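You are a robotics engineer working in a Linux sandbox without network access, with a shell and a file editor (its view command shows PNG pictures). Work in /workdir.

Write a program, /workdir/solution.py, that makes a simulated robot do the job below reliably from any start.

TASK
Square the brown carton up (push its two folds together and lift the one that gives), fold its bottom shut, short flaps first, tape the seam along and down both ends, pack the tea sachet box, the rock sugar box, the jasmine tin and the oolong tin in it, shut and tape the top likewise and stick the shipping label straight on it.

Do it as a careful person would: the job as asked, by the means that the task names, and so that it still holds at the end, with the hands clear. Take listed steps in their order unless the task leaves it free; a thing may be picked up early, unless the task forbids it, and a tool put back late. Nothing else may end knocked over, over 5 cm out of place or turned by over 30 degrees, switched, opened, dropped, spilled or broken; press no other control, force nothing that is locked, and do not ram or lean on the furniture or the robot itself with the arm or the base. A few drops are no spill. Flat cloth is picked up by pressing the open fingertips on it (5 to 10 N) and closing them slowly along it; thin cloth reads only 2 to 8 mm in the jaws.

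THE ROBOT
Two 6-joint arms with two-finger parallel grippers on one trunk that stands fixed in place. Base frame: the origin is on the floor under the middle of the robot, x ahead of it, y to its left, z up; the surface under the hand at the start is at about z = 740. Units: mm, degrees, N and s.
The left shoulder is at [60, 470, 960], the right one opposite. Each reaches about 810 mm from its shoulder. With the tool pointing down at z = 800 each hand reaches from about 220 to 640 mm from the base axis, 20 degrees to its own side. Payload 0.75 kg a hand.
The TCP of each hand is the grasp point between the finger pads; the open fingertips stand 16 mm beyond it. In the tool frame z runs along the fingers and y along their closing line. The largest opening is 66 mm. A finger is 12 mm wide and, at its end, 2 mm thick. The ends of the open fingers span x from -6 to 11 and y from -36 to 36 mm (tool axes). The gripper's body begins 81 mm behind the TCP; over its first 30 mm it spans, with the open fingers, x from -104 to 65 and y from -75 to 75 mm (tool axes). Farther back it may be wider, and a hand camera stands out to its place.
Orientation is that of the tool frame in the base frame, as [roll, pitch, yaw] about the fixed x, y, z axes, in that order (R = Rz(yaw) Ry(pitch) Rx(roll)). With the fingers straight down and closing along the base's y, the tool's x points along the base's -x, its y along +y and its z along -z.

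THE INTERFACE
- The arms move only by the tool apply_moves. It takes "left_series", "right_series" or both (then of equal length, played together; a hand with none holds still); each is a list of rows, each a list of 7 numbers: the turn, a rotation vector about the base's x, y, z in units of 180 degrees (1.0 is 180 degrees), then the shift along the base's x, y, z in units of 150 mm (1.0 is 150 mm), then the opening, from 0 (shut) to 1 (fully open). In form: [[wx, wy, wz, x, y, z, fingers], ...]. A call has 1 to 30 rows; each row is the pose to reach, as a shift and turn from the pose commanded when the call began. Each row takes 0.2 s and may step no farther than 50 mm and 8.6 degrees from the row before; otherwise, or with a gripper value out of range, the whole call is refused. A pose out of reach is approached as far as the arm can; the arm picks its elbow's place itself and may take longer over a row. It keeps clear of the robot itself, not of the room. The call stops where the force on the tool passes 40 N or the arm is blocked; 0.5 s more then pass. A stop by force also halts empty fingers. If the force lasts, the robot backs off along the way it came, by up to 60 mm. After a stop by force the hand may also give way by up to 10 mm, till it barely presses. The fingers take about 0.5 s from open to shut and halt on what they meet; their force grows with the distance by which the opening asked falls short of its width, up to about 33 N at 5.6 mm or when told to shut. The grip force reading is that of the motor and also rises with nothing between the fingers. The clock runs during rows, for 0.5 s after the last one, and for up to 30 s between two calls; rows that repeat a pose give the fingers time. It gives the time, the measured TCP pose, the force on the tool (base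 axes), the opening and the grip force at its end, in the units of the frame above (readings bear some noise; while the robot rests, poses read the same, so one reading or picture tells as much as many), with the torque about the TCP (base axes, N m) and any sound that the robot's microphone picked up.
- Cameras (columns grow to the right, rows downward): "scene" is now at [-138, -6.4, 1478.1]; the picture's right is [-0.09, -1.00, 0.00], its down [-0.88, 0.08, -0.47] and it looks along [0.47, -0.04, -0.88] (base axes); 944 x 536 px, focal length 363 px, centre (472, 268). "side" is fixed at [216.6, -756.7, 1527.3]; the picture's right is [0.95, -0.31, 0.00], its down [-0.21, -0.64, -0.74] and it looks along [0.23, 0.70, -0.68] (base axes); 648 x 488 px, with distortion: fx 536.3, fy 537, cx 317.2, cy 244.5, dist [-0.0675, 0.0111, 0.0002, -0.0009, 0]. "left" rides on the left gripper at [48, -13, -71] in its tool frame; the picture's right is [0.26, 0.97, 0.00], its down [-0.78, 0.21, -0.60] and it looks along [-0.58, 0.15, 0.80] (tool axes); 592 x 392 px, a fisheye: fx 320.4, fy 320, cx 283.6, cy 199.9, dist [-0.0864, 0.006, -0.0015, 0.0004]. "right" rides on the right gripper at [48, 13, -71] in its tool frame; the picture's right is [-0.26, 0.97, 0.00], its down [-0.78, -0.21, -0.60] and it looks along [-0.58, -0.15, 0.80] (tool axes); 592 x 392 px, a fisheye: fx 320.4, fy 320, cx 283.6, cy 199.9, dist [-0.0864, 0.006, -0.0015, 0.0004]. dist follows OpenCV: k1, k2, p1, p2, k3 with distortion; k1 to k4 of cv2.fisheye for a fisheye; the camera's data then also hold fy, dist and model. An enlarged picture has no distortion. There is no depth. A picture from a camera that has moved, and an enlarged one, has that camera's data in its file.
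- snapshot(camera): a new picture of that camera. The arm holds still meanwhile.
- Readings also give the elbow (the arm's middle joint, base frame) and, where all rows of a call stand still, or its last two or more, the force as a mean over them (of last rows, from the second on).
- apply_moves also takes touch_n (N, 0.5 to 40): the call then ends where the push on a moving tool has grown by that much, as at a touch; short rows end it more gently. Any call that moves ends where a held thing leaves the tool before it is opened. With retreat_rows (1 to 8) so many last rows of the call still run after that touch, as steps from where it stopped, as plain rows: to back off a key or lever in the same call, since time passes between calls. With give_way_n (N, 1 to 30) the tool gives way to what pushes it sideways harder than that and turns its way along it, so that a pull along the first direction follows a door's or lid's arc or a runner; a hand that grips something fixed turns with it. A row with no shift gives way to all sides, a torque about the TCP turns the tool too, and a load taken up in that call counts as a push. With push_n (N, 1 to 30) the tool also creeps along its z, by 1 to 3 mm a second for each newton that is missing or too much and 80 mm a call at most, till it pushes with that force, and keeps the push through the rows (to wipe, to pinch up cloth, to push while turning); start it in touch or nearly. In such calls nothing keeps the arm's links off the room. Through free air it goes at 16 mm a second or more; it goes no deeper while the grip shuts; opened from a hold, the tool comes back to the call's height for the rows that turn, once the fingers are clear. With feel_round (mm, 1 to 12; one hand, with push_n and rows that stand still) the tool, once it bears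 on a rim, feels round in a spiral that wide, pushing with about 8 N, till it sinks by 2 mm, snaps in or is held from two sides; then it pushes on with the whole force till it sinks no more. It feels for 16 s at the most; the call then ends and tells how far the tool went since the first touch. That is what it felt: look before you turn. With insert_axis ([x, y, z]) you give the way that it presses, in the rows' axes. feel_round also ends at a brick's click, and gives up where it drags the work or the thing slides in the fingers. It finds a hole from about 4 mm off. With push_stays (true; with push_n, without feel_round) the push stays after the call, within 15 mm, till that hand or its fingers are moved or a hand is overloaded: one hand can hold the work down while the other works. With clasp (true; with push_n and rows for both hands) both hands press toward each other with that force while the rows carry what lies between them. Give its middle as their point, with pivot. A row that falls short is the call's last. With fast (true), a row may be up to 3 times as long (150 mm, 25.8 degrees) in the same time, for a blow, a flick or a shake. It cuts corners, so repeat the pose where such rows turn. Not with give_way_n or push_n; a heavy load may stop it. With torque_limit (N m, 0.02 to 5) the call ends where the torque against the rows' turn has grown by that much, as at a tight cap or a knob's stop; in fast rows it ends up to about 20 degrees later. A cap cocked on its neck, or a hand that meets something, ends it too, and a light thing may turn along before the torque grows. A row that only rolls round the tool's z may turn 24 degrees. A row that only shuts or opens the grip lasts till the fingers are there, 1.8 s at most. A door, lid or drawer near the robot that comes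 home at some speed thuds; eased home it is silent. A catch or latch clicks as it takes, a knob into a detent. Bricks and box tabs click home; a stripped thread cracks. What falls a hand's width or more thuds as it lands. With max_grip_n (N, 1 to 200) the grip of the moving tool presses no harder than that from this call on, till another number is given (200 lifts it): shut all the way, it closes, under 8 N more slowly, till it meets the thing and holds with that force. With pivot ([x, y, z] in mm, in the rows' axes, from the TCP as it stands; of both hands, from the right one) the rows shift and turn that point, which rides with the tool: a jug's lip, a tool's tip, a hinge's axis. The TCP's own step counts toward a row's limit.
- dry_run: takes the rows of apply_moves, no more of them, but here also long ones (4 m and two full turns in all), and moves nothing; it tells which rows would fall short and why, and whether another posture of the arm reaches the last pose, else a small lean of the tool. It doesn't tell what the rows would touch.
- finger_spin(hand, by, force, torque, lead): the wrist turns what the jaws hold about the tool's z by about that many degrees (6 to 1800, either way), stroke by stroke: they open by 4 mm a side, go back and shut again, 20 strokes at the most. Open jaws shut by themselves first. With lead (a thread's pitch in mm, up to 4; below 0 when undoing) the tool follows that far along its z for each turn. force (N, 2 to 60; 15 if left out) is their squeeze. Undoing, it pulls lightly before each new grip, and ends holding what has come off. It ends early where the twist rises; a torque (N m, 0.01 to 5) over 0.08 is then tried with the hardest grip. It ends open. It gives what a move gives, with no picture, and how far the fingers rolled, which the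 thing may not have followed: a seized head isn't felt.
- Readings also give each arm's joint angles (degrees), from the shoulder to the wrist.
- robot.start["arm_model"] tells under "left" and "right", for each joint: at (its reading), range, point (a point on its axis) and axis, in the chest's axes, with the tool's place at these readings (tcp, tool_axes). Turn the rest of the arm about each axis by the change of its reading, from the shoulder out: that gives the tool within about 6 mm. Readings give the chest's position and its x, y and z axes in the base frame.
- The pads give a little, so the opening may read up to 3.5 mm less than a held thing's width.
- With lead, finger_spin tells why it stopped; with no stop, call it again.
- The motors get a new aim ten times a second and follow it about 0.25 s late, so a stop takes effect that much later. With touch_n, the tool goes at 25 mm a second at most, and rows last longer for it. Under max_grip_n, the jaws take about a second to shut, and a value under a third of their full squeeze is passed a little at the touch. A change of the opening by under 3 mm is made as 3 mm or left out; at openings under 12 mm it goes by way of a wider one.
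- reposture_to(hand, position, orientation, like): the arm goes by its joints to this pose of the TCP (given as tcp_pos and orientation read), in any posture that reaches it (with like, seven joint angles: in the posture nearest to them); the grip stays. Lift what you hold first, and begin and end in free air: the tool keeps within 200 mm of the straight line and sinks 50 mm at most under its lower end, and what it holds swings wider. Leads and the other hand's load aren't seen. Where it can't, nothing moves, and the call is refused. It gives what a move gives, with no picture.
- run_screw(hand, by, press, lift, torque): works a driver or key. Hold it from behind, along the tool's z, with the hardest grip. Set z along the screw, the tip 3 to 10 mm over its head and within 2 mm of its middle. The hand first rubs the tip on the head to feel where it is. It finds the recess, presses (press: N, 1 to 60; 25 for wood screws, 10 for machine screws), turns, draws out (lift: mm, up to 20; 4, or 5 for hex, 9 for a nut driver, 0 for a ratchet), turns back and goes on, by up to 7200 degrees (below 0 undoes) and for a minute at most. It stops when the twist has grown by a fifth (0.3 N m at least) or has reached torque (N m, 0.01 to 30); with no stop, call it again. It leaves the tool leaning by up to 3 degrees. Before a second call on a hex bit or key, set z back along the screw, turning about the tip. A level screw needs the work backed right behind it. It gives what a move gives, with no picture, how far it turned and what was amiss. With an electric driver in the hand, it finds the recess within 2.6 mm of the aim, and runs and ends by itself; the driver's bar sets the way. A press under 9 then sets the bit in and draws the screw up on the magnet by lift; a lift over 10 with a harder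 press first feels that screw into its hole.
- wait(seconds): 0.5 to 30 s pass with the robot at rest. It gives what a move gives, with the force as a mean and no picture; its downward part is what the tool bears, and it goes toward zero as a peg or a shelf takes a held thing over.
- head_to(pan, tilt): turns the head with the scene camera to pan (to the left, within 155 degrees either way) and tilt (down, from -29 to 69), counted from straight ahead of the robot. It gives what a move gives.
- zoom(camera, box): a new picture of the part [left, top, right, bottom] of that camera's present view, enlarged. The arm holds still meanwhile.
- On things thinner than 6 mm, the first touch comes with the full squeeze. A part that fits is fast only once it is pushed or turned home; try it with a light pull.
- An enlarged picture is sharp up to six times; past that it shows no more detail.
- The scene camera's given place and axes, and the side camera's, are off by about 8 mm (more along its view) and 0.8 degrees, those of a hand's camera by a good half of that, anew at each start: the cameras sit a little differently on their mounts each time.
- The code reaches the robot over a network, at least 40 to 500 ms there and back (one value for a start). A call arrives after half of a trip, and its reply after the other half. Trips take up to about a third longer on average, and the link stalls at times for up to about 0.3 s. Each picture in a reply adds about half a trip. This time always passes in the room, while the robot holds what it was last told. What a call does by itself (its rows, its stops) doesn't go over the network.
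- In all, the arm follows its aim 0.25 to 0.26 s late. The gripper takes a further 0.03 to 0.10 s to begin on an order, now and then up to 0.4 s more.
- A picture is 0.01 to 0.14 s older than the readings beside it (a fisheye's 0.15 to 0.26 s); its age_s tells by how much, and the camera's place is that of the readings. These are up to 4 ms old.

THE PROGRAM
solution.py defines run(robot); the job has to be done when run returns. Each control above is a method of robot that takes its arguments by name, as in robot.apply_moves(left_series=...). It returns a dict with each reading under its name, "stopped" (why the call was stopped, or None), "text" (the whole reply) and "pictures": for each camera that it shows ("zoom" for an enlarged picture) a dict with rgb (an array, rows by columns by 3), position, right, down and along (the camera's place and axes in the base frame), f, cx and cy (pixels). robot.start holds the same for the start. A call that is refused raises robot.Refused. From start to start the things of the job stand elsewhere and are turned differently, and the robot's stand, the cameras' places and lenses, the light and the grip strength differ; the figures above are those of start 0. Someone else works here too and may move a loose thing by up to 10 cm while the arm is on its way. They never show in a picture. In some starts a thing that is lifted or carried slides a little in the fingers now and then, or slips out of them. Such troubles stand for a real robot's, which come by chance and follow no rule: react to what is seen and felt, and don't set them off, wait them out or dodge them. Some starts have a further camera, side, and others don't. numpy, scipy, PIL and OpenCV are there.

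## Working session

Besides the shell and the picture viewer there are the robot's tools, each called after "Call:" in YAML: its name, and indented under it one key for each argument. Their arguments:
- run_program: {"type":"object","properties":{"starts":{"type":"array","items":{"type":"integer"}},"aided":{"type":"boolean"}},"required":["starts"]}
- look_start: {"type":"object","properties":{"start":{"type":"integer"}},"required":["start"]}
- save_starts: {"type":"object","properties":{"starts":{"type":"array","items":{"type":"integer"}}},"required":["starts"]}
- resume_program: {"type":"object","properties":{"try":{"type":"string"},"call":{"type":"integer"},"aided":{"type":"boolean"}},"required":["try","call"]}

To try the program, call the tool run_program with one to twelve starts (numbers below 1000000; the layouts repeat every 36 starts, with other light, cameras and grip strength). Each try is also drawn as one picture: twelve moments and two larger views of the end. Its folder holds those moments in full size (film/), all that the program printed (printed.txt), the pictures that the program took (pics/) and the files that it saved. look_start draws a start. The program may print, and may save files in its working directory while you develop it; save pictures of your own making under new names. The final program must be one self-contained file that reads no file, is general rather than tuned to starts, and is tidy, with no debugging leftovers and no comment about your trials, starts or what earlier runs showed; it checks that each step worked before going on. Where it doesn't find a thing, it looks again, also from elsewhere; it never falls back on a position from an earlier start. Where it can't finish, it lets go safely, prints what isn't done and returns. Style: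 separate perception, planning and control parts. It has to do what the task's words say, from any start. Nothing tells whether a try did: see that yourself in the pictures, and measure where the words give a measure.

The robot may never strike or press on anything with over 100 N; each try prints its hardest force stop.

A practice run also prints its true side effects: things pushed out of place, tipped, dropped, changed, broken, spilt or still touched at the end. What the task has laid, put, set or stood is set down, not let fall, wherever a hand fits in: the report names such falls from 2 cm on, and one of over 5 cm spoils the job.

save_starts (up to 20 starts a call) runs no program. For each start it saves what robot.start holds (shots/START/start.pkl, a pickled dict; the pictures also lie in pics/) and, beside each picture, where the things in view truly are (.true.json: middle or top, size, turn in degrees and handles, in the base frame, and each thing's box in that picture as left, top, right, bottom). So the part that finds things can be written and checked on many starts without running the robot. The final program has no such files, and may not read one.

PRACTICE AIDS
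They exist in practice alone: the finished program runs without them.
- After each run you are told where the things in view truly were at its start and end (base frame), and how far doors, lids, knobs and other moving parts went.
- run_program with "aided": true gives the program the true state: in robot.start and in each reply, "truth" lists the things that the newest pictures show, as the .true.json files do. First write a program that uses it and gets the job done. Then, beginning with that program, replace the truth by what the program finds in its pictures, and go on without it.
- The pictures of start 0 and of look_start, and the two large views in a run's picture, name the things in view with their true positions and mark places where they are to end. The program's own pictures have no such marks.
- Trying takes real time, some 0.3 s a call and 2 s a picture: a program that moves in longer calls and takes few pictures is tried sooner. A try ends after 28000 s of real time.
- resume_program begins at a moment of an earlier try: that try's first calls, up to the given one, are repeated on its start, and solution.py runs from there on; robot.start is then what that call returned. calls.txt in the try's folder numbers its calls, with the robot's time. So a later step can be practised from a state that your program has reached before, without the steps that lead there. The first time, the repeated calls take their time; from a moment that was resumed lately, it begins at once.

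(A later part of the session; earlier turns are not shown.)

```bash
cd /workdir && cat src/b_control.py; cat src/e_seek.py
```

```text
# ======================================================================================
# Control
# ======================================================================================

FRICTION_LAG = np.array([0.18, 0.22, 0.13, 0.18, 0.25, 0.23])  # degrees that an unloaded joint trails by
STIFFNESS = np.array([2.7, 2.6, 3.0, 1.27, 1.3, 0.6])         # N m per degree
JOINT_ROWS = np.array([0.3, 0.3, 0.25, 0.12, 0.17, 0.15])      # rows that a free move takes for each degree
STRAIGHT_WRIST = 14                                            # with less bend, a pose hardly fixes the posture
NO_FORCE = np.zeros(3)

# A tool pose, the opening in mm, and a force for the tool to exert at a point given in its own axes.
Goal = namedtuple('Goal', 'p R opening force point', defaults=(None, NO_FORCE, TIP))


class Unreachable(Trouble):
    """An arm has no posture or no free way for a goal."""


class Stopped(Trouble):
    """The robot ended a move early."""


def joint_lead(hand, q, play, force, point):
    """How far the joints' aim must lead q to make up for friction and sag and to exert the force."""
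    points, axes, p, R = arm_chain(hand, q)
    out = np.cross(axes[1], Z)
    upper, fore = (points[2] - points[1]) @ out / 300, (points[3] - points[2]) @ out / 300
    droop = axes @ np.cross(R[:, 2], -Z)
    sag = vec(0, upper + 0.7 * fore + 0.15 * droop[1], 0.45 * fore + 0.1 * droop[2], 0.45 * droop[3],
              0.25 * droop[4], 0)
    torque = np.sum(axes * np.cross(p + R @ point - points, force), axis=1) / 1000
    flex = torque / STIFFNESS
    return (FRICTION_LAG + 0.72 * np.abs(sag - 0.3 * flex)) * play - 1.05 * sag + flex


def between(a, b, share):
    R = turned_by(turn_of(b.R @ a.R.T) * share) @ a.R
    mix = [u + (v - u) * share for u, v in ((a.p, b.p), (a.opening, b.opening), (a.force, b.force))]
    return Goal(mix[0], R, mix[1], mix[2], b.point)


def cut(last, ways, step, turn):
    """Cuts the hands' ways, which are played together and follow on from their last goals, into short steps."""
    fine = {hand: [] for hand in ways}
    for goals in zip(*ways.values()):
        goals = {hand: goal if goal.opening is not None else goal._replace(opening=last[hand].opening)
                 for hand, goal in zip(ways, goals)}
        count = max(max(np.linalg.norm(goal.p - last[hand].p) / step,
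                        np.linalg.norm(turn_of(goal.R @ last[hand].R.T)) / turn,
                        np.linalg.norm(goal.force - last[hand].force) / 5, 1) for hand, goal in goals.items())
        count = int(np.ceil(count - 1e-6))
        for hand, goal in goals.items():
            fine[hand] += [between(last[hand], goal, (k + 1) / count) for k in range(count)]
        last = goals
    return fine


class Arm:
    """What is wanted of one arm, what it was told, and what it reads."""

    def __init__(self, hand, reply):
        self.hand = hand
        self.offsets = np.zeros(6)
        self.read(reply)
        self.goal = Goal(self.p, self.R, self.opening)
        self.trim = np.zeros(3), np.eye(3)
        self.plan_q, self.play = self.q, np.zeros(6)
        self.sent = self.aim(self.goal, self.q, self.play)

    def read(self, reply):
        self.told = (vec(*reply[self.hand + '_tcp_pos']),
                     Rotation.from_euler('xyz', reply[self.hand + '_orientation'], degrees=True).as_matrix())
        rough = np.delete(reply[self.hand + '_joint angles'], 2)
        exact = next_posture(self.hand, *self.told, rough, jump=3)
        self.q = (rough if exact is None else exact) + self.offsets
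        self.p, self.R = arm_chain(self.hand, self.q)[2:]
        self.force = vec(*reply[self.hand + '_contact_force'])
        self.opening = float(reply[self.hand + '_gripper_width'])

    def calibrate(self, offsets):
        """From now on, poses are those that the arm truly has if its joints are that far beyond their readings."""
        change, self.offsets = offsets - self.offsets, offsets.copy()
        self.q, self.plan_q = self.q + change, self.plan_q + change
        self.p, self.R = arm_chain(self.hand, self.q)[2:]
        p, R = arm_chain(self.hand, self.plan_q)[2:]
        self.goal = self.goal._replace(p=p, R=R)

    def at(self, point):
        return self.p + self.R @ point

    def goal_at(self, q):
        return Goal(*arm_chain(self.hand, q)[2:], self.goal.opening)

    def miss(self, point=TIP):
        """From where a point of the tool is to where it is wanted."""
        return self.goal.p + self.goal.R @ point - self.at(point)

    def aim(self, goal, q, play):
        p, R = arm_chain(self.hand, q - self.offsets + joint_lead(self.hand, q, play, goal.force, goal.point))[2:]
        return p + self.trim[0], R @ self.trim[1]

    def plan(self, goals):
        """For each goal of a finely cut way: the goal, its posture, the joints' play and the pose to ask for."""
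        q, play, rows = self.plan_q, self.play, []
        for goal in goals:
            new = next_posture(self.hand, goal.p, goal.R, q)
            if new is None:
                raise Unreachable(f'the {self.hand} arm cannot reach {np.round(goal.p)}')
            q, play = new, np.clip(play + (new - q) / 0.1, -1, 1)
            rows.append((goal, q, play, self.aim(goal, q, play)))
        return rows

    def learn(self):
        """In free air, what the tool misses its goal by is added to all further aims."""
        self.trim = self.trim[0] + self.goal.p - self.p, self.trim[1] @ self.R.T @ self.goal.R
        self.plan_q = self.q

    def steer(self, by):
        self.trim = self.trim[0] + by, self.trim[1]

    def stay(self):
        """Takes the place where the tool stands for its goal."""
        self.goal = self.goal._replace(p=self.p, R=self.R, force=NO_FORCE)
        self.plan_q = self.q


class Motion:
    """Moves the arms along straight ways, making up for their soft joints."""

    def __init__(self, robot):
        self.robot = robot
        self.arms = {hand: Arm(hand, robot.start) for hand in HANDS}
        self.sounds = []

    def __getitem__(self, hand):
        return self.arms[hand]

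    def call(self, name, **arguments):
        try:
            reply = getattr(self.robot, name)(**arguments)
        except self.robot.Refused as refusal:
            raise Unreachable(f'the robot refused a call: {refusal}') from refusal
        for line in reply['text'].splitlines():
            if line.startswith('heard:'):
                self.sounds += line[len('heard:'):].replace(',', ' ').split()
        if 'left_tcp_pos' in reply:
            for arm in self.arms.values():
                arm.read(reply)
        return reply

    def rest(self, seconds):
        self.call('wait', seconds=seconds)

    def cut(self, ways, step, turn):
        """The ways in short steps, shorter still where the wrist's joints turn fast."""
        ahead = list(zip(*cut({hand: self[hand].goal for hand in ways}, ways, step, turn).values()))
        done, now = [[self[hand].goal for hand in ways]], [self[hand].plan_q for hand in ways]
        while ahead:
            then = [next_posture(hand, goal.p, goal.R, q, jump=16) for hand, goal, q in zip(ways, ahead[0], now)]
            stuck = [k for k, q in enumerate(then) if q is None]
            if not stuck:
                done.append(ahead.pop(0))
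                now = then
                continue
            a, b = done[-1][stuck[0]], ahead[0][stuck[0]]
            if np.linalg.norm(b.p - a.p) / 4 + np.linalg.norm(turn_of(b.R @ a.R.T)) < 0.3:
                raise Unreachable(f'the {list(ways)[stuck[0]]} arm cannot reach {np.round(b.p)}')
            ahead.insert(0, [between(u, v, 0.5) for u, v in zip(done[-1], ahead[0])])
        return dict(zip(ways, zip(*done[1:])))

    def reaches(self, ways):
        try:
            for hand, goals in self.cut(ways, 28, 5.5).items():
                self[hand].plan(goals)
        except Unreachable:
            return False
        return True

    def move(self, ways, step=28, turn=5.5, free=True, **options):
        """Plays the hands' lists of goals; free says that they end in free air, where a miss can be learned from."""
        plans = {hand: self[hand].plan(goals) for hand, goals in self.cut(ways, step, turn).items()}
        count = len(next(iter(plans.values())))
        for first in range(0, count, 24):
            part = {hand: rows[first:first + 24] for hand, rows in plans.items()}
            reply = self.call('apply_moves', **self.series(part), **options)
            for hand, rows in part.items():
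                arm = self[hand]
                arm.goal, arm.plan_q, arm.play, arm.sent = rows[-1]
            if reply['stopped']:
                if 'now the measured one' in reply['stopped']:
                    for arm in self.arms.values():
                        arm.stay()
                        arm.sent = arm.told
                raise Stopped(reply['stopped'])
        if free:
            for hand in ways:
                self[hand].learn()

    def series(self, part):
        """The rows for apply_moves; an overlong step is halved for all hands."""
        rows = {}
        for hand, plan in part.items():
            p0, R0 = self[hand].sent
            rows[hand] = np.array([[0] * 6 + [self[hand].goal.opening]]
                                  + [[*turn_of(R @ R0.T), *(p - p0), goal.opening] for goal, _, _, (p, R) in plan])
        steps = np.max([np.maximum(np.linalg.norm(np.diff(r[:, :3], axis=0), axis=1) / 8.3,
                                   np.linalg.norm(np.diff(r[:, 3:6], axis=0), axis=1) / 48) for r in rows.values()], 0)
        times = np.concatenate([k + np.arange(1, int(s) + 2) / (int(s) + 1) for k, s in enumerate(steps)])
        scale = [180] * 3 + [150] * 3 + [FULL_OPENING]
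        series = {}
        for hand, r in rows.items():
            r = np.column_stack([np.interp(times, np.arange(len(r)), column) for column in r.T]) / scale
            r[:, 6] = np.clip(r[:, 6], 0, 1)
            series[hand + '_series'] = r.tolist()
        return series

    def follow(self, hand, path, pace=1.0):
        """Moves a hand through these postures, joint by joint."""
        arm, goals = self[hand], []
        for start, end in zip(path, path[1:]):
            count = int(np.abs(end - start) @ JOINT_ROWS / pace) + 1
            steps = list(np.linspace(start, end, count + 1)[1:])
            if start[4] * end[4] < 0:
                goals += [arm.goal_at(q) for q in steps if q[4] * np.sign(start[4]) > STRAIGHT_WRIST]
                if goals:
                    self.move({hand: goals}, 48, 8, free=False)
                goals, steps = [], [q for q in steps[:-1] if q[4] * np.sign(end[4]) > STRAIGHT_WRIST] + [end]
                self.reposture(hand, steps[0])
            goals += [arm.goal_at(q) for q in steps]
        self.move({hand: goals}, 48, 8)

    def reposture(self, hand, q):
        """Brings an arm into a posture by its joints, as is needed to pass the straight wrist."""
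        arm = self[hand]
        arm.trim, arm.play = (np.zeros(3), np.eye(3)), np.zeros(6)
        p, R = arm.aim(arm.goal_at(q), q, arm.play)
        self.call('reposture_to', hand=hand, position=p.tolist(), like=np.insert(q - arm.offsets, 2, 0).tolist(),
                  orientation=Rotation.from_matrix(R).as_euler('xyz', degrees=True).tolist())
        arm.goal, arm.plan_q, arm.sent = arm.goal_at(q), q, (p, R)

    def go(self, hand, *goals, **options):
        self.move({hand: list(goals)}, **options)

    def together(self, *pairs, **options):
        """Moves both hands through pairs of goals."""
        self.move({hand: [pair[hand] for pair in pairs] for hand in HANDS}, **options)

    def shifted(self, hand, by, **changes):
        goal = self[hand].goal
        return goal._replace(p=goal.p + by, **changes)

    def shift(self, hand, by, **options):
        self.go(hand, self.shifted(hand, by), **options)

    def settle(self, *hands, within=1.2):
        """Brings hands in free air closer to their goals."""
        for _ in range(2):
            off = [hand for hand in hands if np.linalg.norm(self[hand].miss()) > within]
            if off:
                self.move({hand: [self[hand].goal] for hand in off})

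    def grip(self, hand, opening, **options):
        self.go(hand, *[self[hand].goal._replace(opening=opening)] * 2, free=False, **options)

    def feel(self, hand, direction, reach, lag=2.5, step=3.0, point=TIP):
        """Goes on in short steps till the tool is held back by lag. Says whether it was."""
        start = self[hand].miss(point) @ direction
        for _ in range(int(np.ceil(reach / step))):
            self.shift(hand, direction * step, free=False)
            if self[hand].miss(point) @ direction - max(min(start, 1.0), -1.0) > lag:
                return True
        return False


# ======================================================================================
# Perception: finding the things
# ======================================================================================

FREE = 60, 60, 40  # the spread of a position and a heading that are hardly known


def sound(found, length):
    return found is not None and found.share > 0.45 and found.length > length


def find_table(picture):
    """The outline of the table's top."""
    x, y = np.mgrid[200:900:10, -1000:800:10]
    white = picture.sample(np.stack([x, y, np.full(x.shape, TABLE)], axis=-1), 'white')[0] > 0.5
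    labels = ndimage.label(ndimage.binary_opening(white, iterations=2))[0]
    top = labels == np.bincount(labels[labels > 0]).argmax()
    return cv2.convexHull(np.column_stack([x[top], y[top]]).astype(np.float32))


def find_leaflet(cloud):
    """The leaflet and the room behind it, from the landmarks that lie in one steep plane."""
    points = cloud[(np.abs(cloud - vec(700, 0, 900)) < vec(250, 600, 110)).all(axis=1)]
    if len(points) < 40:
        return None
    chance, face = np.random.default_rng(0), points[:0]
    for a, b, c in chance.choice(points, (200, 3)):
        normal = unit(np.cross(b - a, c - a) + 1e-9)
        near = points[np.abs((points - a) @ normal) < 5]
        face = near if len(near) > len(face) and abs(normal[0]) > 0.6 else face
    if len(face) < 30:
        return None
    middle = face.mean(axis=0)
    normal = np.linalg.svd(face - middle, full_matrices=False)[2][2]
    R = frame(-normal * np.sign(normal[0]), Z)
    sides = np.percentile((face - middle) @ R[:, 1], (1, 99))
    middle += R[:, 1] * sides.mean() + R[:, 0] * (TABLE + 133 - middle[2]) / R[2, 0] - R[:, 2] * 60
    return Block(middle, R, vec(145, max(430 - np.ptp(sides) / 2, 215), 60))


def find_good(kind, pictures, spots, floor, screens, guess=None):
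    """One of the goods, near its guessed place or else at one of the spots; floor(point) is what it may rest on."""
    def tried(attitude, spot, yaws):
        def shape(values):
            return [resting(kind, attitude, *values)]
        starts = [(*spot[:2], yaw, floor(spot)) for yaw in yaws]
        found = best_fit(shape, starts, (*FREE, 1), pictures, 20, screens)
        return found, shape(found.values)[0]

    if guess is not None:
        ahead = guess.R[:, np.abs(guess.R[2, :2]).argmin()]
        found, good = tried(rot(Z, -heading(ahead)) @ guess.R, guess.p, [heading(ahead)])
        if sound(found, 120) and found.share > 0.6 and good.R[2, 2] > 0.9:
            return good
    options = []
    for spot in spots:
        for rank, attitude in enumerate(attitudes(kind)):
            found, good = tried(attitude, spot, [0] if kind.round and not rank else range(0, 180, 30))
            if sound(found, 70):
                options.append((merit(found) * (0.65 if rank else 1), good))
    return max(options, key=lambda option: option[0])[1] if options else None


def from_guess(shape, guess, starts, spread, pictures, screens, reach=30):
    """The fit from the guess if that is a good one, else the best one from the starts."""
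    fits = [fit(shape, guess, spread, pictures, (20, 12, 8, 5, 4, 3), screens)] if guess is not None else []
    if starts and not (fits and fits[0].share > 0.7):
        fits.append(best_fit(shape, starts, spread, pictures, reach, screens))
    return max(fits, key=merit, default=None)


def find_pose(parts, height, pictures, guess, spots, screens):
    """The pose of a thing of these parts that lies at this height; its first part may be at one of the spots."""
    found = from_guess(lambda values: placed(lying(*values, height), parts),
                       guess and (*guess.p[:2], heading(guess.R[:, 0])), around(spots, parts[0].p), FREE, pictures, screens)
    return lying(*found.values, height) if sound(found, 250) else None


def around(spots, point):
    """Starts for a fit, with any heading, that put a thing's point at one of the spots."""
    return [(*(spot - rot(Z, yaw) @ point)[:2], yaw) for spot in spots for yaw in range(0, 360, 30)]


def find_tube(pictures, guess, spots, screens, loose):
    """The lying carton; loose is how uncertain its opening is."""
    if guess is None:
        starts = [(*start, FLAT) for start in around(spots, vec(0, -75, 0))]
    else:
        openings = [guess.opened] if loose < 12 else [FLAT, 20, 45, 65, 85]
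        starts = [(*place, guess.yaw, opened) for opened in openings
                  for place in [guess[:2]] + [(spot + guess.left * 75 * cos(opened))[:2] for spot in spots]]
    found = from_guess(lambda values: Tube(*values).blocks(), guess, starts, (*FREE, loose), pictures, screens, 40)
    if found is not None and found.values[3] < 12:
        found = fit(lambda values: Tube(*values, FLAT).blocks(), found.values[:3], FREE, pictures, (12, 6, 4, 3), screens)
    return Tube(*[*found.values, FLAT][:4]) if sound(found, 400) else None


def flap_evidence(box, side, pictures, screens):
    """How well the outline of one flap matches the pictures."""
    blocks, total = box.blocks(), 0
    for picture in pictures:
        line = outline(blocks, picture.view.position, screens, only=4 + side)
        if line is not None and len(line.part):
            _, clear, in_view = edges_near(line, blocks, picture, 4)
            total += np.sum((clear - 0.45) * in_view * (line.own[:, 0] > -0.8))
    return total


def find_box(pictures, guess, spots, screens, loose):
    """The standing carton, near the guess or at one of the spots; loose is how uncertain each flap is."""
    def shape(values):
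        return Box(*values, guess.rim).blocks()

    def flaps_sought(box):
        for side in np.flatnonzero(loose > 12):
            angles = np.arange(-2, 2.01, 7 / loose[side]) * loose[side] + guess.flaps[side]
            options = [box._replace(**{box._fields[3 + side]: angle}) for angle in angles if -100 < angle < 125]
            box = max(options, key=lambda option: flap_evidence(option, side, pictures, screens)
                      - ((option.flaps[side] - guess.flaps[side]) / loose[side]) ** 2)
        return box

    loose = np.broadcast_to(vec(*np.atleast_1d(loose)), 4)
    shear = 5 if guess.rim == ON_FLAPS and min(guess.left, guess.right) < 45 else 1.5
    starts = [(*spot[:2], guess.yaw + turn, *guess[3:-1]) for spot in spots for turn in range(-60, 61, 30)]
    found = from_guess(shape, guess[:-1], starts, (*FREE, *np.minimum(loose, 12), shear), pictures, screens)
    if loose.max() > 12:
        box = flaps_sought(Box(*found.values, guess.rim))
        found = fit(shape, box[:-1], (*FREE, *np.minimum(loose, 8), shear), pictures, (12, 8, 5, 4, 3), screens)
    return Box(*found.values, guess.rim) if sound(found, 350) else None


def find_gun_in_hand(pictures, tool, guess, screens):
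    """The gun's pose in the axes of the tool that holds it."""
    def held(values):
        turn = turned_by(values[3:])
        return Pose(turn @ guess.p + values[:3], turn @ guess.R)

    found = max((fit(lambda values: placed(tool.place(held(values)), GUN_PARTS), (0, 0, 0, 0, swing, 0),
                     (8, 1, 8, 4, 9, 2), pictures, (24, 16, 10, 6, 4, 3), screens) for swing in (0, -12, 12)), key=merit)
    return held(found.values) if sound(found, 200) else None


def find_label(pictures, guess, loose):
    """The label near its guessed pose; loose is how uncertain its sag is."""
    def shape(values):
        x, y, turn, sag = values
        end, swing = guess.p - guess.R[:, 0] * LABEL_HALF[0], rot(Z, turn) @ rot(guess.R[:, 1], sag)
        return [guess._replace(p=end + vec(x, y, 0) + swing @ (guess.p - end), R=swing @ guess.R)]

    found = best_fit(shape, [(0, 0, turn, 0) for turn in (0, -15, 15)], (15, 15, 15, loose), pictures, 24)
    return shape(found.values)[0] if sound(found, 120) else None


def tape_shown(picture, box, end):
    """Whether the picture shows tape down an end of the carton (1 or -1), or all along its seam (0)."""
    stations = [(end * (LONG + BOARD) / 2, up) for up in range(-28, -11, 4)] if end else [(x, 0) for x in range(-96, 97, 8)]
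    across = np.arange(-62, 63, 4)
    look, = picture.sample(vec(*[[box.at(along, y, up) for y in across] for along, up in stations]), 'tape')
    tape = look > np.median(look[:, np.abs(across) > 36], axis=1, keepdims=True) + 0.07
    return np.mean(tape.sum(axis=1) > 7 if end else tape[:, np.abs(across) == 6].all(axis=1)) > 0.75


class Sight:
    """Takes pictures and corrects them by the calibration."""

    def __init__(self, motion):
        self.motion = motion
        self.calibration = Calibration()
        self.whites = {}
        self.overview = None

    def shot(self, hand=None):
        camera = hand or 'scene'
        self.motion.rest(0.5)
        view = View(self.motion.call('snapshot', camera=camera)['pictures'][camera])
        if hand is None:
            self.overview = Shot(view, None, None)
            return self.overview
        return Shot(view, hand, self.motion[hand].q - self.motion[hand].offsets)

    def enlarged(self, point, half):
        """The head camera's picture of what lies within half of the point."""
        view = self.calibration.corrected(self.overview)
        middle, radius = view.project(point), view.focal * half / np.linalg.norm(point - view.position)
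        box = np.r_[np.clip(middle - radius, 0, view.size - 20), np.clip(middle + radius, 20, view.size)]
        reply = self.motion.call('zoom', camera='scene', box=box.astype(int).tolist())
        return Shot(View(reply['pictures']['zoom']), None, None)

    def balance(self):
        """Takes each camera's white from how the table looked to it."""
        for hand in (None, *HANDS):
            colours = [table_colour(self.calibration.corrected(shot)) for shot in self.calibration.shots if shot.hand == hand]
            self.whites[hand] = np.median([colour for colour in colours if colour is not None], axis=0)

    def picture(self, shot):
        return Picture(self.calibration.corrected(shot), self.whites[shot.hand])

    def pictures(self, point, half, hands=()):
        return [self.picture(shot) for shot in (*map(self.shot, hands), self.enlarged(point, half))]


class World(dict):
    """Where the things that lie about were last seen, by their names."""

    def __init__(self, things, table=None):
        super().__init__(things)
        self.table = table

    def parts(self, name):
        if name == CARTON:
            return self[name].blocks()
        return placed(self[name], {GUN: GUN_PARTS, FEEDER: FEEDER_PARTS}[name]) if name in (GUN, FEEDER) else [self[name]]

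    def blocks(self, *without):
        """What stands in the way; the flat carton counts as part of the table."""
        return STAND + [part for name in self if name not in without and not is_flat(self[name]) for part in self.parts(name)]

    def corners(self, name):
        return np.vstack([part.corners() for part in self.parts(name)])

    def inland(self, point):
        """How far a point lies from the table's edges."""
        return cv2.pointPolygonTest(self.table, (float(point[0]), float(point[1])), True)

    def footing(self, carton):
        """How much farther from the table's edge the carton is than it has to be, to neither tip nor hang on it."""
        walls = [crease for crease, _ in carton.creases()[2:]] if isinstance(carton, Box) and carton.rim == ON_FLAPS else []
        return min([self.inland(carton) - 68, *[self.inland(wall) - 12 for wall in walls]])

    def in_box(self, point):
        box = self.get(CARTON)
        return isinstance(box, Box) and (np.abs(box.local(point)[:2]) < vec(LONG, SHORT) / 2).all()

    def floor(self, point):
        """The height of what a thing at this point would rest on."""
        carton = self.get(CARTON)
        if is_flat(carton) and (np.abs(carton.pose().inverse().at(*point)) < vec(185, np.inf, 125)).all():
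            return TABLE + 2 * BOARD
        return FLOOR if self.in_box(point) else TABLE

    def spots(self, name, pictures, paint, height, least):
        """Up to three places on the table that show this paint and aren't taken by the gun."""
        taken = self.parts(GUN) if GUN in self and name != GUN else []
        found = []
        for spot in (spot for picture in pictures for spot in picture.patches(paint, TABLE + height, least)):
            if (spot[0] > 100 and self.inland(vec(max(spot[0], 300), spot[1])) > -20
                    and all(part.distance(spot) > 25 for part in taken)
                    and all(np.linalg.norm(spot - other) > 30 for other in found)):
                found.append(spot)
        return found[:3]

    def seek(self, name, pictures, loose):
        """The thing as the pictures show it, or None; loose is how uncertain the carton's folds are."""
        guess, screens = self.get(name), self.blocks(name)
        if name in GOODS:
            spots = self.spots(name, pictures, GOODS[name].paint, 25, 400)
            return find_good(GOODS[name], pictures, spots, self.floor, screens, guess)
        if name == GUN:
            spots = self.spots(name, pictures, 'orange', 40, 2500)
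            return find_pose(GUN_PARTS, TABLE + GUN_HEIGHT, pictures, guess, spots, screens)
        if name == FEEDER:
            return find_pose(FEEDER_PARTS, TABLE, pictures, guess, self.spots(name, pictures, 'dark', 50, 3000), screens)
        height = self.corners(name)[:, 2].mean() - TABLE if guess else BOARD
        spots = self.spots(name, pictures[-1:], 'card', height, 12000)[:1]
        return (find_box if isinstance(guess, Box) else find_tube)(pictures, guess, spots, screens, loose)
```

```bash
cd /workdir && cat src/g_ways.py | sed -n 1,330p
```

```text
# ======================================================================================
# Planning: the hands' goals for each handling
# ======================================================================================

def reaching(point, R, opening, force=NO_FORCE, part=TIP):
    """The goal that brings a part of the tool to the point."""
    return Goal(point - R @ part, R, opening, force, part)


def leaning(out, lean):
    """The axes of a hand that points down, with its camera toward out, and that leans that way."""
    return frame(-Z * cos(lean) - out * sin(lean), out)


def raised(goal, by):
    return goal._replace(p=goal.p + Z * by)


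def backed(goal, by):
    return goal._replace(p=goal.p - goal.R[:, 2] * by)


def holding(thing, held, opening=0):
    """The goal at which a thing that is held like this, in the tool's axes, has the given pose."""
    R = thing.R @ held.R.T
    return Goal(thing.p - R @ held.p, R, opening)


def in_tool(goal, thing):
    return Pose(goal.p, goal.R).inverse().place(thing)


def for_both(goal_of):
    """Turns a function that gives one hand's goal into one that gives the pair of goals."""
    return lambda *values, **named: {hand: goal_of(hand, *values, **named) for hand in HANDS}


def shifts(start, end, count=8, pivot=0):
    """The carton at the stations of a move to the end's place and heading; it turns about a point pivot to its left."""
    first, last = (vec(carton.x, carton.y, 0) + toward(carton.yaw + 90) * pivot for carton in (start, end))
    stations = []
    for share in np.linspace(0, 1, count + 1):
        yaw = start.yaw + wrap(end.yaw - start.yaw) * share
        x, y, _ = first + (last - first) * share - toward(yaw + 90) * pivot
        stations.append(start._replace(x=x, y=y, yaw=yaw))
    return stations


def stands_at(carton, place, within):
    return max(np.hypot(carton.x - place.x, carton.y - place.y), 3 * abs(wrap(carton.yaw - place.yaw))) < within


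def places(carton, xs, ys, yaws):
    """The carton at all these places and headings, the nearest to the first ones first."""
    found = sorted(itertools.product(xs, ys, yaws), key=lambda v: np.linalg.norm((vec(*v) - (xs[0], ys[0], yaws[0])) * (1, 1, 3)))
    return [carton._replace(x=x, y=y, yaw=yaw) for x, y, yaw in found]


def safe_places(world, carton, spots):
    """Those of the places that are well on the table, or else the ones that are most so."""
    found = places(carton, *spots)
    least = min(max(map(world.footing, found)) - 5, 0)
    return [place for place in found if world.footing(place) >= least]


# ---- The goods

def height_of(good):
    return np.ptp(good.corners()[:, 2])


def grasps(good, leans):
    """How one of the goods lies in the tool when it is taken from above, for each lean."""
    if good.round and abs(good.R[2, 2]) > 0.9:
        lines = [toward(angle) for angle in (0, 90, 45, 135, 22, 112, 67, 157)]
    else:
        lines = [axis for axis, half in zip(good.R.T, good.half) if abs(axis[2]) < 0.1 and half < 30]
    tip = good.p + Z * (height_of(good) / 2 - 20)
    return [in_tool(reaching(tip, leaning(np.cross(line, Z) * sign, lean), 0), good)
            for lean in leans for line in lines for sign in (1, -1)]


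def width_in(held):
    return 2 * held.half[0] if held.round and abs(held.R[1, 2]) < 0.5 else 2 * np.abs(held.R[1]) @ held.half


def picking(hand, good, held):
    grasp = holding(good, held, FULL_OPENING)
    return Way(hand, [raised(grasp, 62), grasp])


def carrying(hand, good, held, target):
    start, end = holding(good, held, FULL_OPENING), holding(target, held, FULL_OPENING)
    return Way(hand, [raised(start, 62), start, raised(start, 62), raised(end, 62), end])


def left_reach(good):
    return np.linalg.norm(flat(good.p - shoulder(LEFT)))


def is_stowed(good, crowding, slack=0):
    """Whether one of the goods is handy for the left hand, and no farther than crowding in the way of the work."""
    x, y, z = good.corners().T + vec(crowding, crowding, 0)[:, None] + vec(slack, slack, 0)[:, None]
    return (z.max() < TABLE + 60 and z.min() < TABLE + 4 and y.min() > 195 and not ((x < 415) & (y < 350)).any()
            and x.min() - crowding > 215 and 200 - slack < left_reach(good) < 555 + slack)


def settings(world, name, xs, ys, best):
    """One of the goods lying flat at these places, those nearest to the best one first."""
    good = world[name]
    attitude = good.R if height_of(good) < 60 else np.eye(3)
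    for x, y in sorted(itertools.product(xs, ys), key=lambda spot: np.linalg.norm(vec(*spot) - best)):
        for turn in sorted(range(-150, 181, 30), key=abs):
            yield resting(GOODS[name], attitude, x, y, turn, world.floor(vec(x, y, TABLE)))


def has_room(world, name, target, gap=30):
    corners, others = target.corners(), world.blocks(name)
    return (min(map(world.inland, corners[::2])) > 22 and stacked(others).distance(corners).min() > gap
            and target.distance(np.vstack([part.corners() for part in others])).min() > gap
            and len({world.floor(corner) for corner in corners[::2]}) == 1)


def removals(world, name, crowding):
    """The hands, grasps and places with which one of the goods can be stowed, or else handed over to the left."""
    good, blocks = world[name], world.blocks(name)
    helds = grasps(good, (6, -6, 16, -16, 26, -26, 36, -36) if height_of(good) < 60 else (45, -45))
    slots = filter(lambda target: is_stowed(target, crowding),
                   settings(world, name, range(260, 620, 15), range(165, 620, 15), (420, 400)))
    handy = filter(lambda target: left_reach(target) < 545,
                   settings(world, name, range(275, 440, 25), range(-20, 90, 25), (375, 30)))
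    for hand, targets in ((LEFT, slots), (RIGHT, handy)):
        usable = list(itertools.islice((held for held in helds if rate(picking(hand, good, held), blocks)[0] > 0.5), 6))
        if usable:
            for target in itertools.islice((target for target in targets if has_room(world, name, target)), 150):
                yield from ((hand, held, target) for held in usable if holding(target, held).R[2, 2] < -0.6)
            return


def dragging(hand, points, lean):
    """Fingertips that come down on the first of the points and pass the others; the hand leans toward its shoulder."""
    goals = [reaching(point, leaning(unit(flat(shoulder(hand) - point)), lean), 20, part=HEEL) for point in points]
    return Way(hand, [raised(goals[0], 50), *goals])


def pulling(good, shift, lean):
    spot = good.p - unit(shift) * 11 + Z * height_of(good) / 2
    return dragging(LEFT, np.linspace(spot, spot + shift, 4), lean)


def pulls(world, name):
    """The shifts and leans with which the left hand can draw one of the goods nearer that lies too far out."""
    good = world[name]
    if left_reach(good) < 555:
        return
    for length, swerve in itertools.product((max(left_reach(good) - 555, 40), 60, 35), (0, 20, -20, 40, -40, 55, -55)):
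        shift = rot(Z, swerve) @ unit(flat(shoulder(LEFT) - good.p)) * length / cos(swerve)
        if all(has_room(world, name, good._replace(p=good.p + shift * share), 12) for share in (0.25, 0.5, 0.75, 1)):
            yield from ((shift, lean) for lean in (30, 40, 50))


# Where each of the goods is set in (along, across), the side of the hand's camera, the hand's lean,
# and how far along it is then shoved, as the hand only fits into the middle of the carton.
Berth = namedtuple('Berth', 'along across side lean shoved')
BERTHS = {TEA: Berth(-26, 0, -1, 6, -48), SUGAR: Berth(26, 0, -1, 6, 53),
          JASMINE: Berth(-5, -31, -1, -6, 0), OOLONG: Berth(5, 31, 1, -6, 0)}


def setting_in(box, held, berth):
    R = leaning(box.across * berth.side, berth.lean)
    good = Pose(np.zeros(3), R).place(held)
    goal = Goal(at_height(box.at(berth.along, berth.across), FLOOR + height_of(good) / 2 + 2) - good.p, R, 0)
    return [goal._replace(p=box.at(28, 25, 120)), raised(goal, 115), raised(goal, 50), goal]


def shoving(box, end):
    """Closed fingers go down behind one of the goods, lean as they push it toward an end, and come out."""
    way = np.sign(end)
    stations = (-20, 60, 0), (-20, 22, 0), (0, 20, 15), (abs(end), 20, 22), (abs(end) - 12, 24, 16), (0, 62, 0), (0, 112, 0)
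    return [reaching(at_height(box.at(along * way), FLOOR + up),
                     frame(box.along * way * tan(lean) + box.across * tan(8) - Z, -box.across), 6)
            for along, up, lean in stations]


# ---- The lying carton

def rim_of(tube):
    """Small balls round the flat carton."""
    sides = [(x, z) for x in np.linspace(-185, 185, 9) for z in np.linspace(-125, 125, 7) if abs(x) > 180 or abs(z) > 120]
    return vec(*[(*tube.pose().at(x, 0, z), 4) for x, z in sides])


def rim_gap(tube, blocks):
    return stacked(blocks).distance(rim_of(tube)[:, :3]).min()


def carried(goal, balls):
    """Balls in the axes of the tool at this goal."""
    return np.column_stack([(balls[:, :3] - goal.p) @ goal.R, balls[:, 3]])


def drags(world, place):
    """Ever shorter parts of the flat carton's way to the place: where it gets to, and the ways of both hands."""
    tube, blocks = world[CARTON], world.blocks()
    spots = [vec(x, BOARD, z) for x in (-150, -105, -50, 0, 50, 105, 150) for z in (-100, -50, 0, 50, 100)]
    for count in (13, 9, 6, 4):
        stations = shifts(tube, place, 12, -75)[:count]
        middles, ways = vec(*[station.pose().p for station in stations]), []
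        for hand in HANDS:
            paths = [vec(*[station.pose().at(*spot) for station in stations]) for spot in spots]
            paths = [path for path in paths
                     if ((path - middles)[:, 1] * OUTWARD[hand]).min() > 95 and min(map(world.inland, path)) > 5]
            paths.sort(key=lambda path: np.linalg.norm(path.mean(axis=0) - vec(360, 120 * OUTWARD[hand] - 40, TABLE)))
            options = (dragging(hand, path, lean) for lean in (22, 35, 8) for path in paths[:8])
            ways += itertools.islice((way for way in options if rate(way, blocks)[0] > 0.6), 1)
        if len(ways) == 2 and min(rim_gap(station, blocks) for station in stations) > min(rim_gap(tube, blocks), 0) - 8:
            yield stations[-1], ways


def at_fold(hand, tube, point, force=NO_FORCE, lean=18, part=TOE):
    return reaching(point, leaning(tube.left * OUTWARD[hand], lean), 6.6, force, part)


def left_lean(opened):
    """The left hand leans away as the wall beside it rises."""
    return np.interp(opened, (32, 45, 58, 70), (18, 22, 34, 42))


@for_both
def beside_folds(hand, tube, gap, up):
    lean = left_lean(tube.opened) if hand == LEFT else 18
    return at_fold(hand, tube, tube.folds()[hand] + tube.left * OUTWARD[hand] * gap + Z * up, lean=lean)


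def on_arc(tube, hinge, angle, force=NO_FORCE, up=0):
    """The right hand at the fold that rises round the hinge."""
    return at_fold(RIGHT, tube, hinge + 150 * (Z * sin(angle) - tube.left * cos(angle)) + Z * up, force)


def raising_fold(tube, foot, hinge, angle):
    """The left hand backs its fold at the foot while the right one pushes the other fold up."""
    push, lean = np.interp(angle, (16, 24, 32, 45, 80), (26, 20, 13, 10, 6)), left_lean(angle)
    way = unit(tube.left * (220 + 150 * cos(angle)) - Z * 150 * sin(angle))
    heel = foot + tube.left * 12 * cos(lean) - Z * 1.7
    return {LEFT: at_fold(LEFT, tube, heel, -tube.left * push * (way @ tube.left) - Z, lean, HEEL),
            RIGHT: on_arc(tube, hinge, angle, way * push)}


def squaring_ways(tube):
    """All that the arms have to reach, once the carton lies here, till it stands."""
    hinge, opened = tube.at(-110, 10), tube._replace(opened=86)
    left, right = each_hand(beside_folds(tube, 14, 60), beside_folds(tube, 0, 4))
    return [left, right._replace(goals=right.goals + [on_arc(tube, hinge, angle) for angle in (45, 90, 120, 142)]),
            Way(RIGHT, right.goals[1:], carried(right.goals[1], rim_of(tube))),
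            *standing_ways(opened, Box(290, 0, 90))]


@for_both
def pinching_ends(hand, pose, opening, back=0, up=0):
    """The fingers round a bottom short flap of the carton that has this pose."""
    R = pose.R @ frame(Z * cos(44) - Y * sin(44), -Y)
    return Goal(pose.at(110 * OUTWARD[hand], 20, -103 - back) + Z * up, R, opening)


def standing_up(tube, box):
    """The carton's poses from lying to standing on its top flaps."""
    start, end = tube.pose(), Pose(vec(box.x, box.y, TABLE + 125), frame(-Z, box.along))
    turn = turn_of(end.R @ start.R.T)
    return [start, *[Pose(at_height(start.p + (end.p - start.p) * f, TABLE + 12 + 78 * cos(90 * f) + 125 * sin(90 * f)),
                          turned_by(turn * f) @ start.R) for f in np.linspace(0, 1, 11)], end]


def standing_ways(tube, box):
    poses = standing_up(tube, box)
    return each_hand(pinching_ends(poses[0], 50, 68, 110), pinching_ends(poses[0], 50, 68, 8),
                     *[pinching_ends(pose, 0) for pose in poses], pinching_ends(poses[-1], 40, up=48))


# ---- The standing carton

def pinching_flap(flap, way, lean, box, opening, back=0):
    """The fingers round an upright flap."""
    crease, side = box.creases()[flap]
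    return Goal(crease + 53 * rot(side, box.flaps[flap]) @ Z + Z * back, leaning(side * way, lean), opening)


def steadying(box, opening, back=0):
    """The right hand round the corner of the splayed near flap."""
    crease, point = box.on_long_flap(RIGHT, 0, 0, along=-85), box.on_long_flap(RIGHT, box.near, 54, along=-85)
    return backed(Goal(point, frame(unit(crease - point) * cos(35) + box.along * sin(35), box.along), opening), back)


BY_BOTH_ENDS = {LEFT: partial(pinching_flap, 0, -1, 0), RIGHT: partial(pinching_flap, 1, 1, 16)}


def flap_grips(box):
    """The hands that may lead the open carton, each with its grip. Held by both short flaps, it stays square."""
    if box.near < -25:
        return [{RIGHT: steadying}]
    upright = np.abs(box.flaps) < 25
    return [BY_BOTH_ENDS] * all(upright[:2]) + [{HANDS[flap % 2]: partial(pinching_flap, flap, way, 0)}
                                               for flap in (1, 0, 3, 2) for way in (1, -1) if upright[flap]]


def leading_ways(start, end, grips):
    """From over the flaps to their grip, along with the carton, and away. Two hands lift it, one lets it slide."""
    lift = 11 if len(grips) > 1 else 3
    return [Way(hand, [grip(start, 40, 75), grip(start, 40), *[raised(grip(box, 0), lift) for box in shifts(start, end)],
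                       grip(end, 0), grip(end, 30, 65)]) for hand, grip in grips.items()]


@for_both
def at_short_flap(hand, box, inward, up, lean=8):
    """Closed fingertips inward of a short flap's crease and above it; the hands lean away from each other."""
    out = box.along * OUTWARD[hand]
    z = box.across * tan(25) - out * tan(lean) - Z
    return reaching(box.at(0, 28, up - 6) + out * (111 - inward), frame(z, np.cross(box.along, z)), 6)


# The stations of the fingers that fold the short flaps: from outside, and as deep as the goods or the walls allow.
SHORT_START = (-45, 120), (-35, 55)
SHORT_FOLD = (0, 55), (25, 50), (42, 30), (42, 5), (40, -16)
SHORT_OVERBEND = (32, -25, 6), (22, -36, 1), (10, -39, -4)
SHORT_LEAVE = (38, -14), (40, 40), (25, 120)


def short_flap_ways(box):
    deep = SHORT_OVERBEND if box.rim == ON_FLAPS else ()
```

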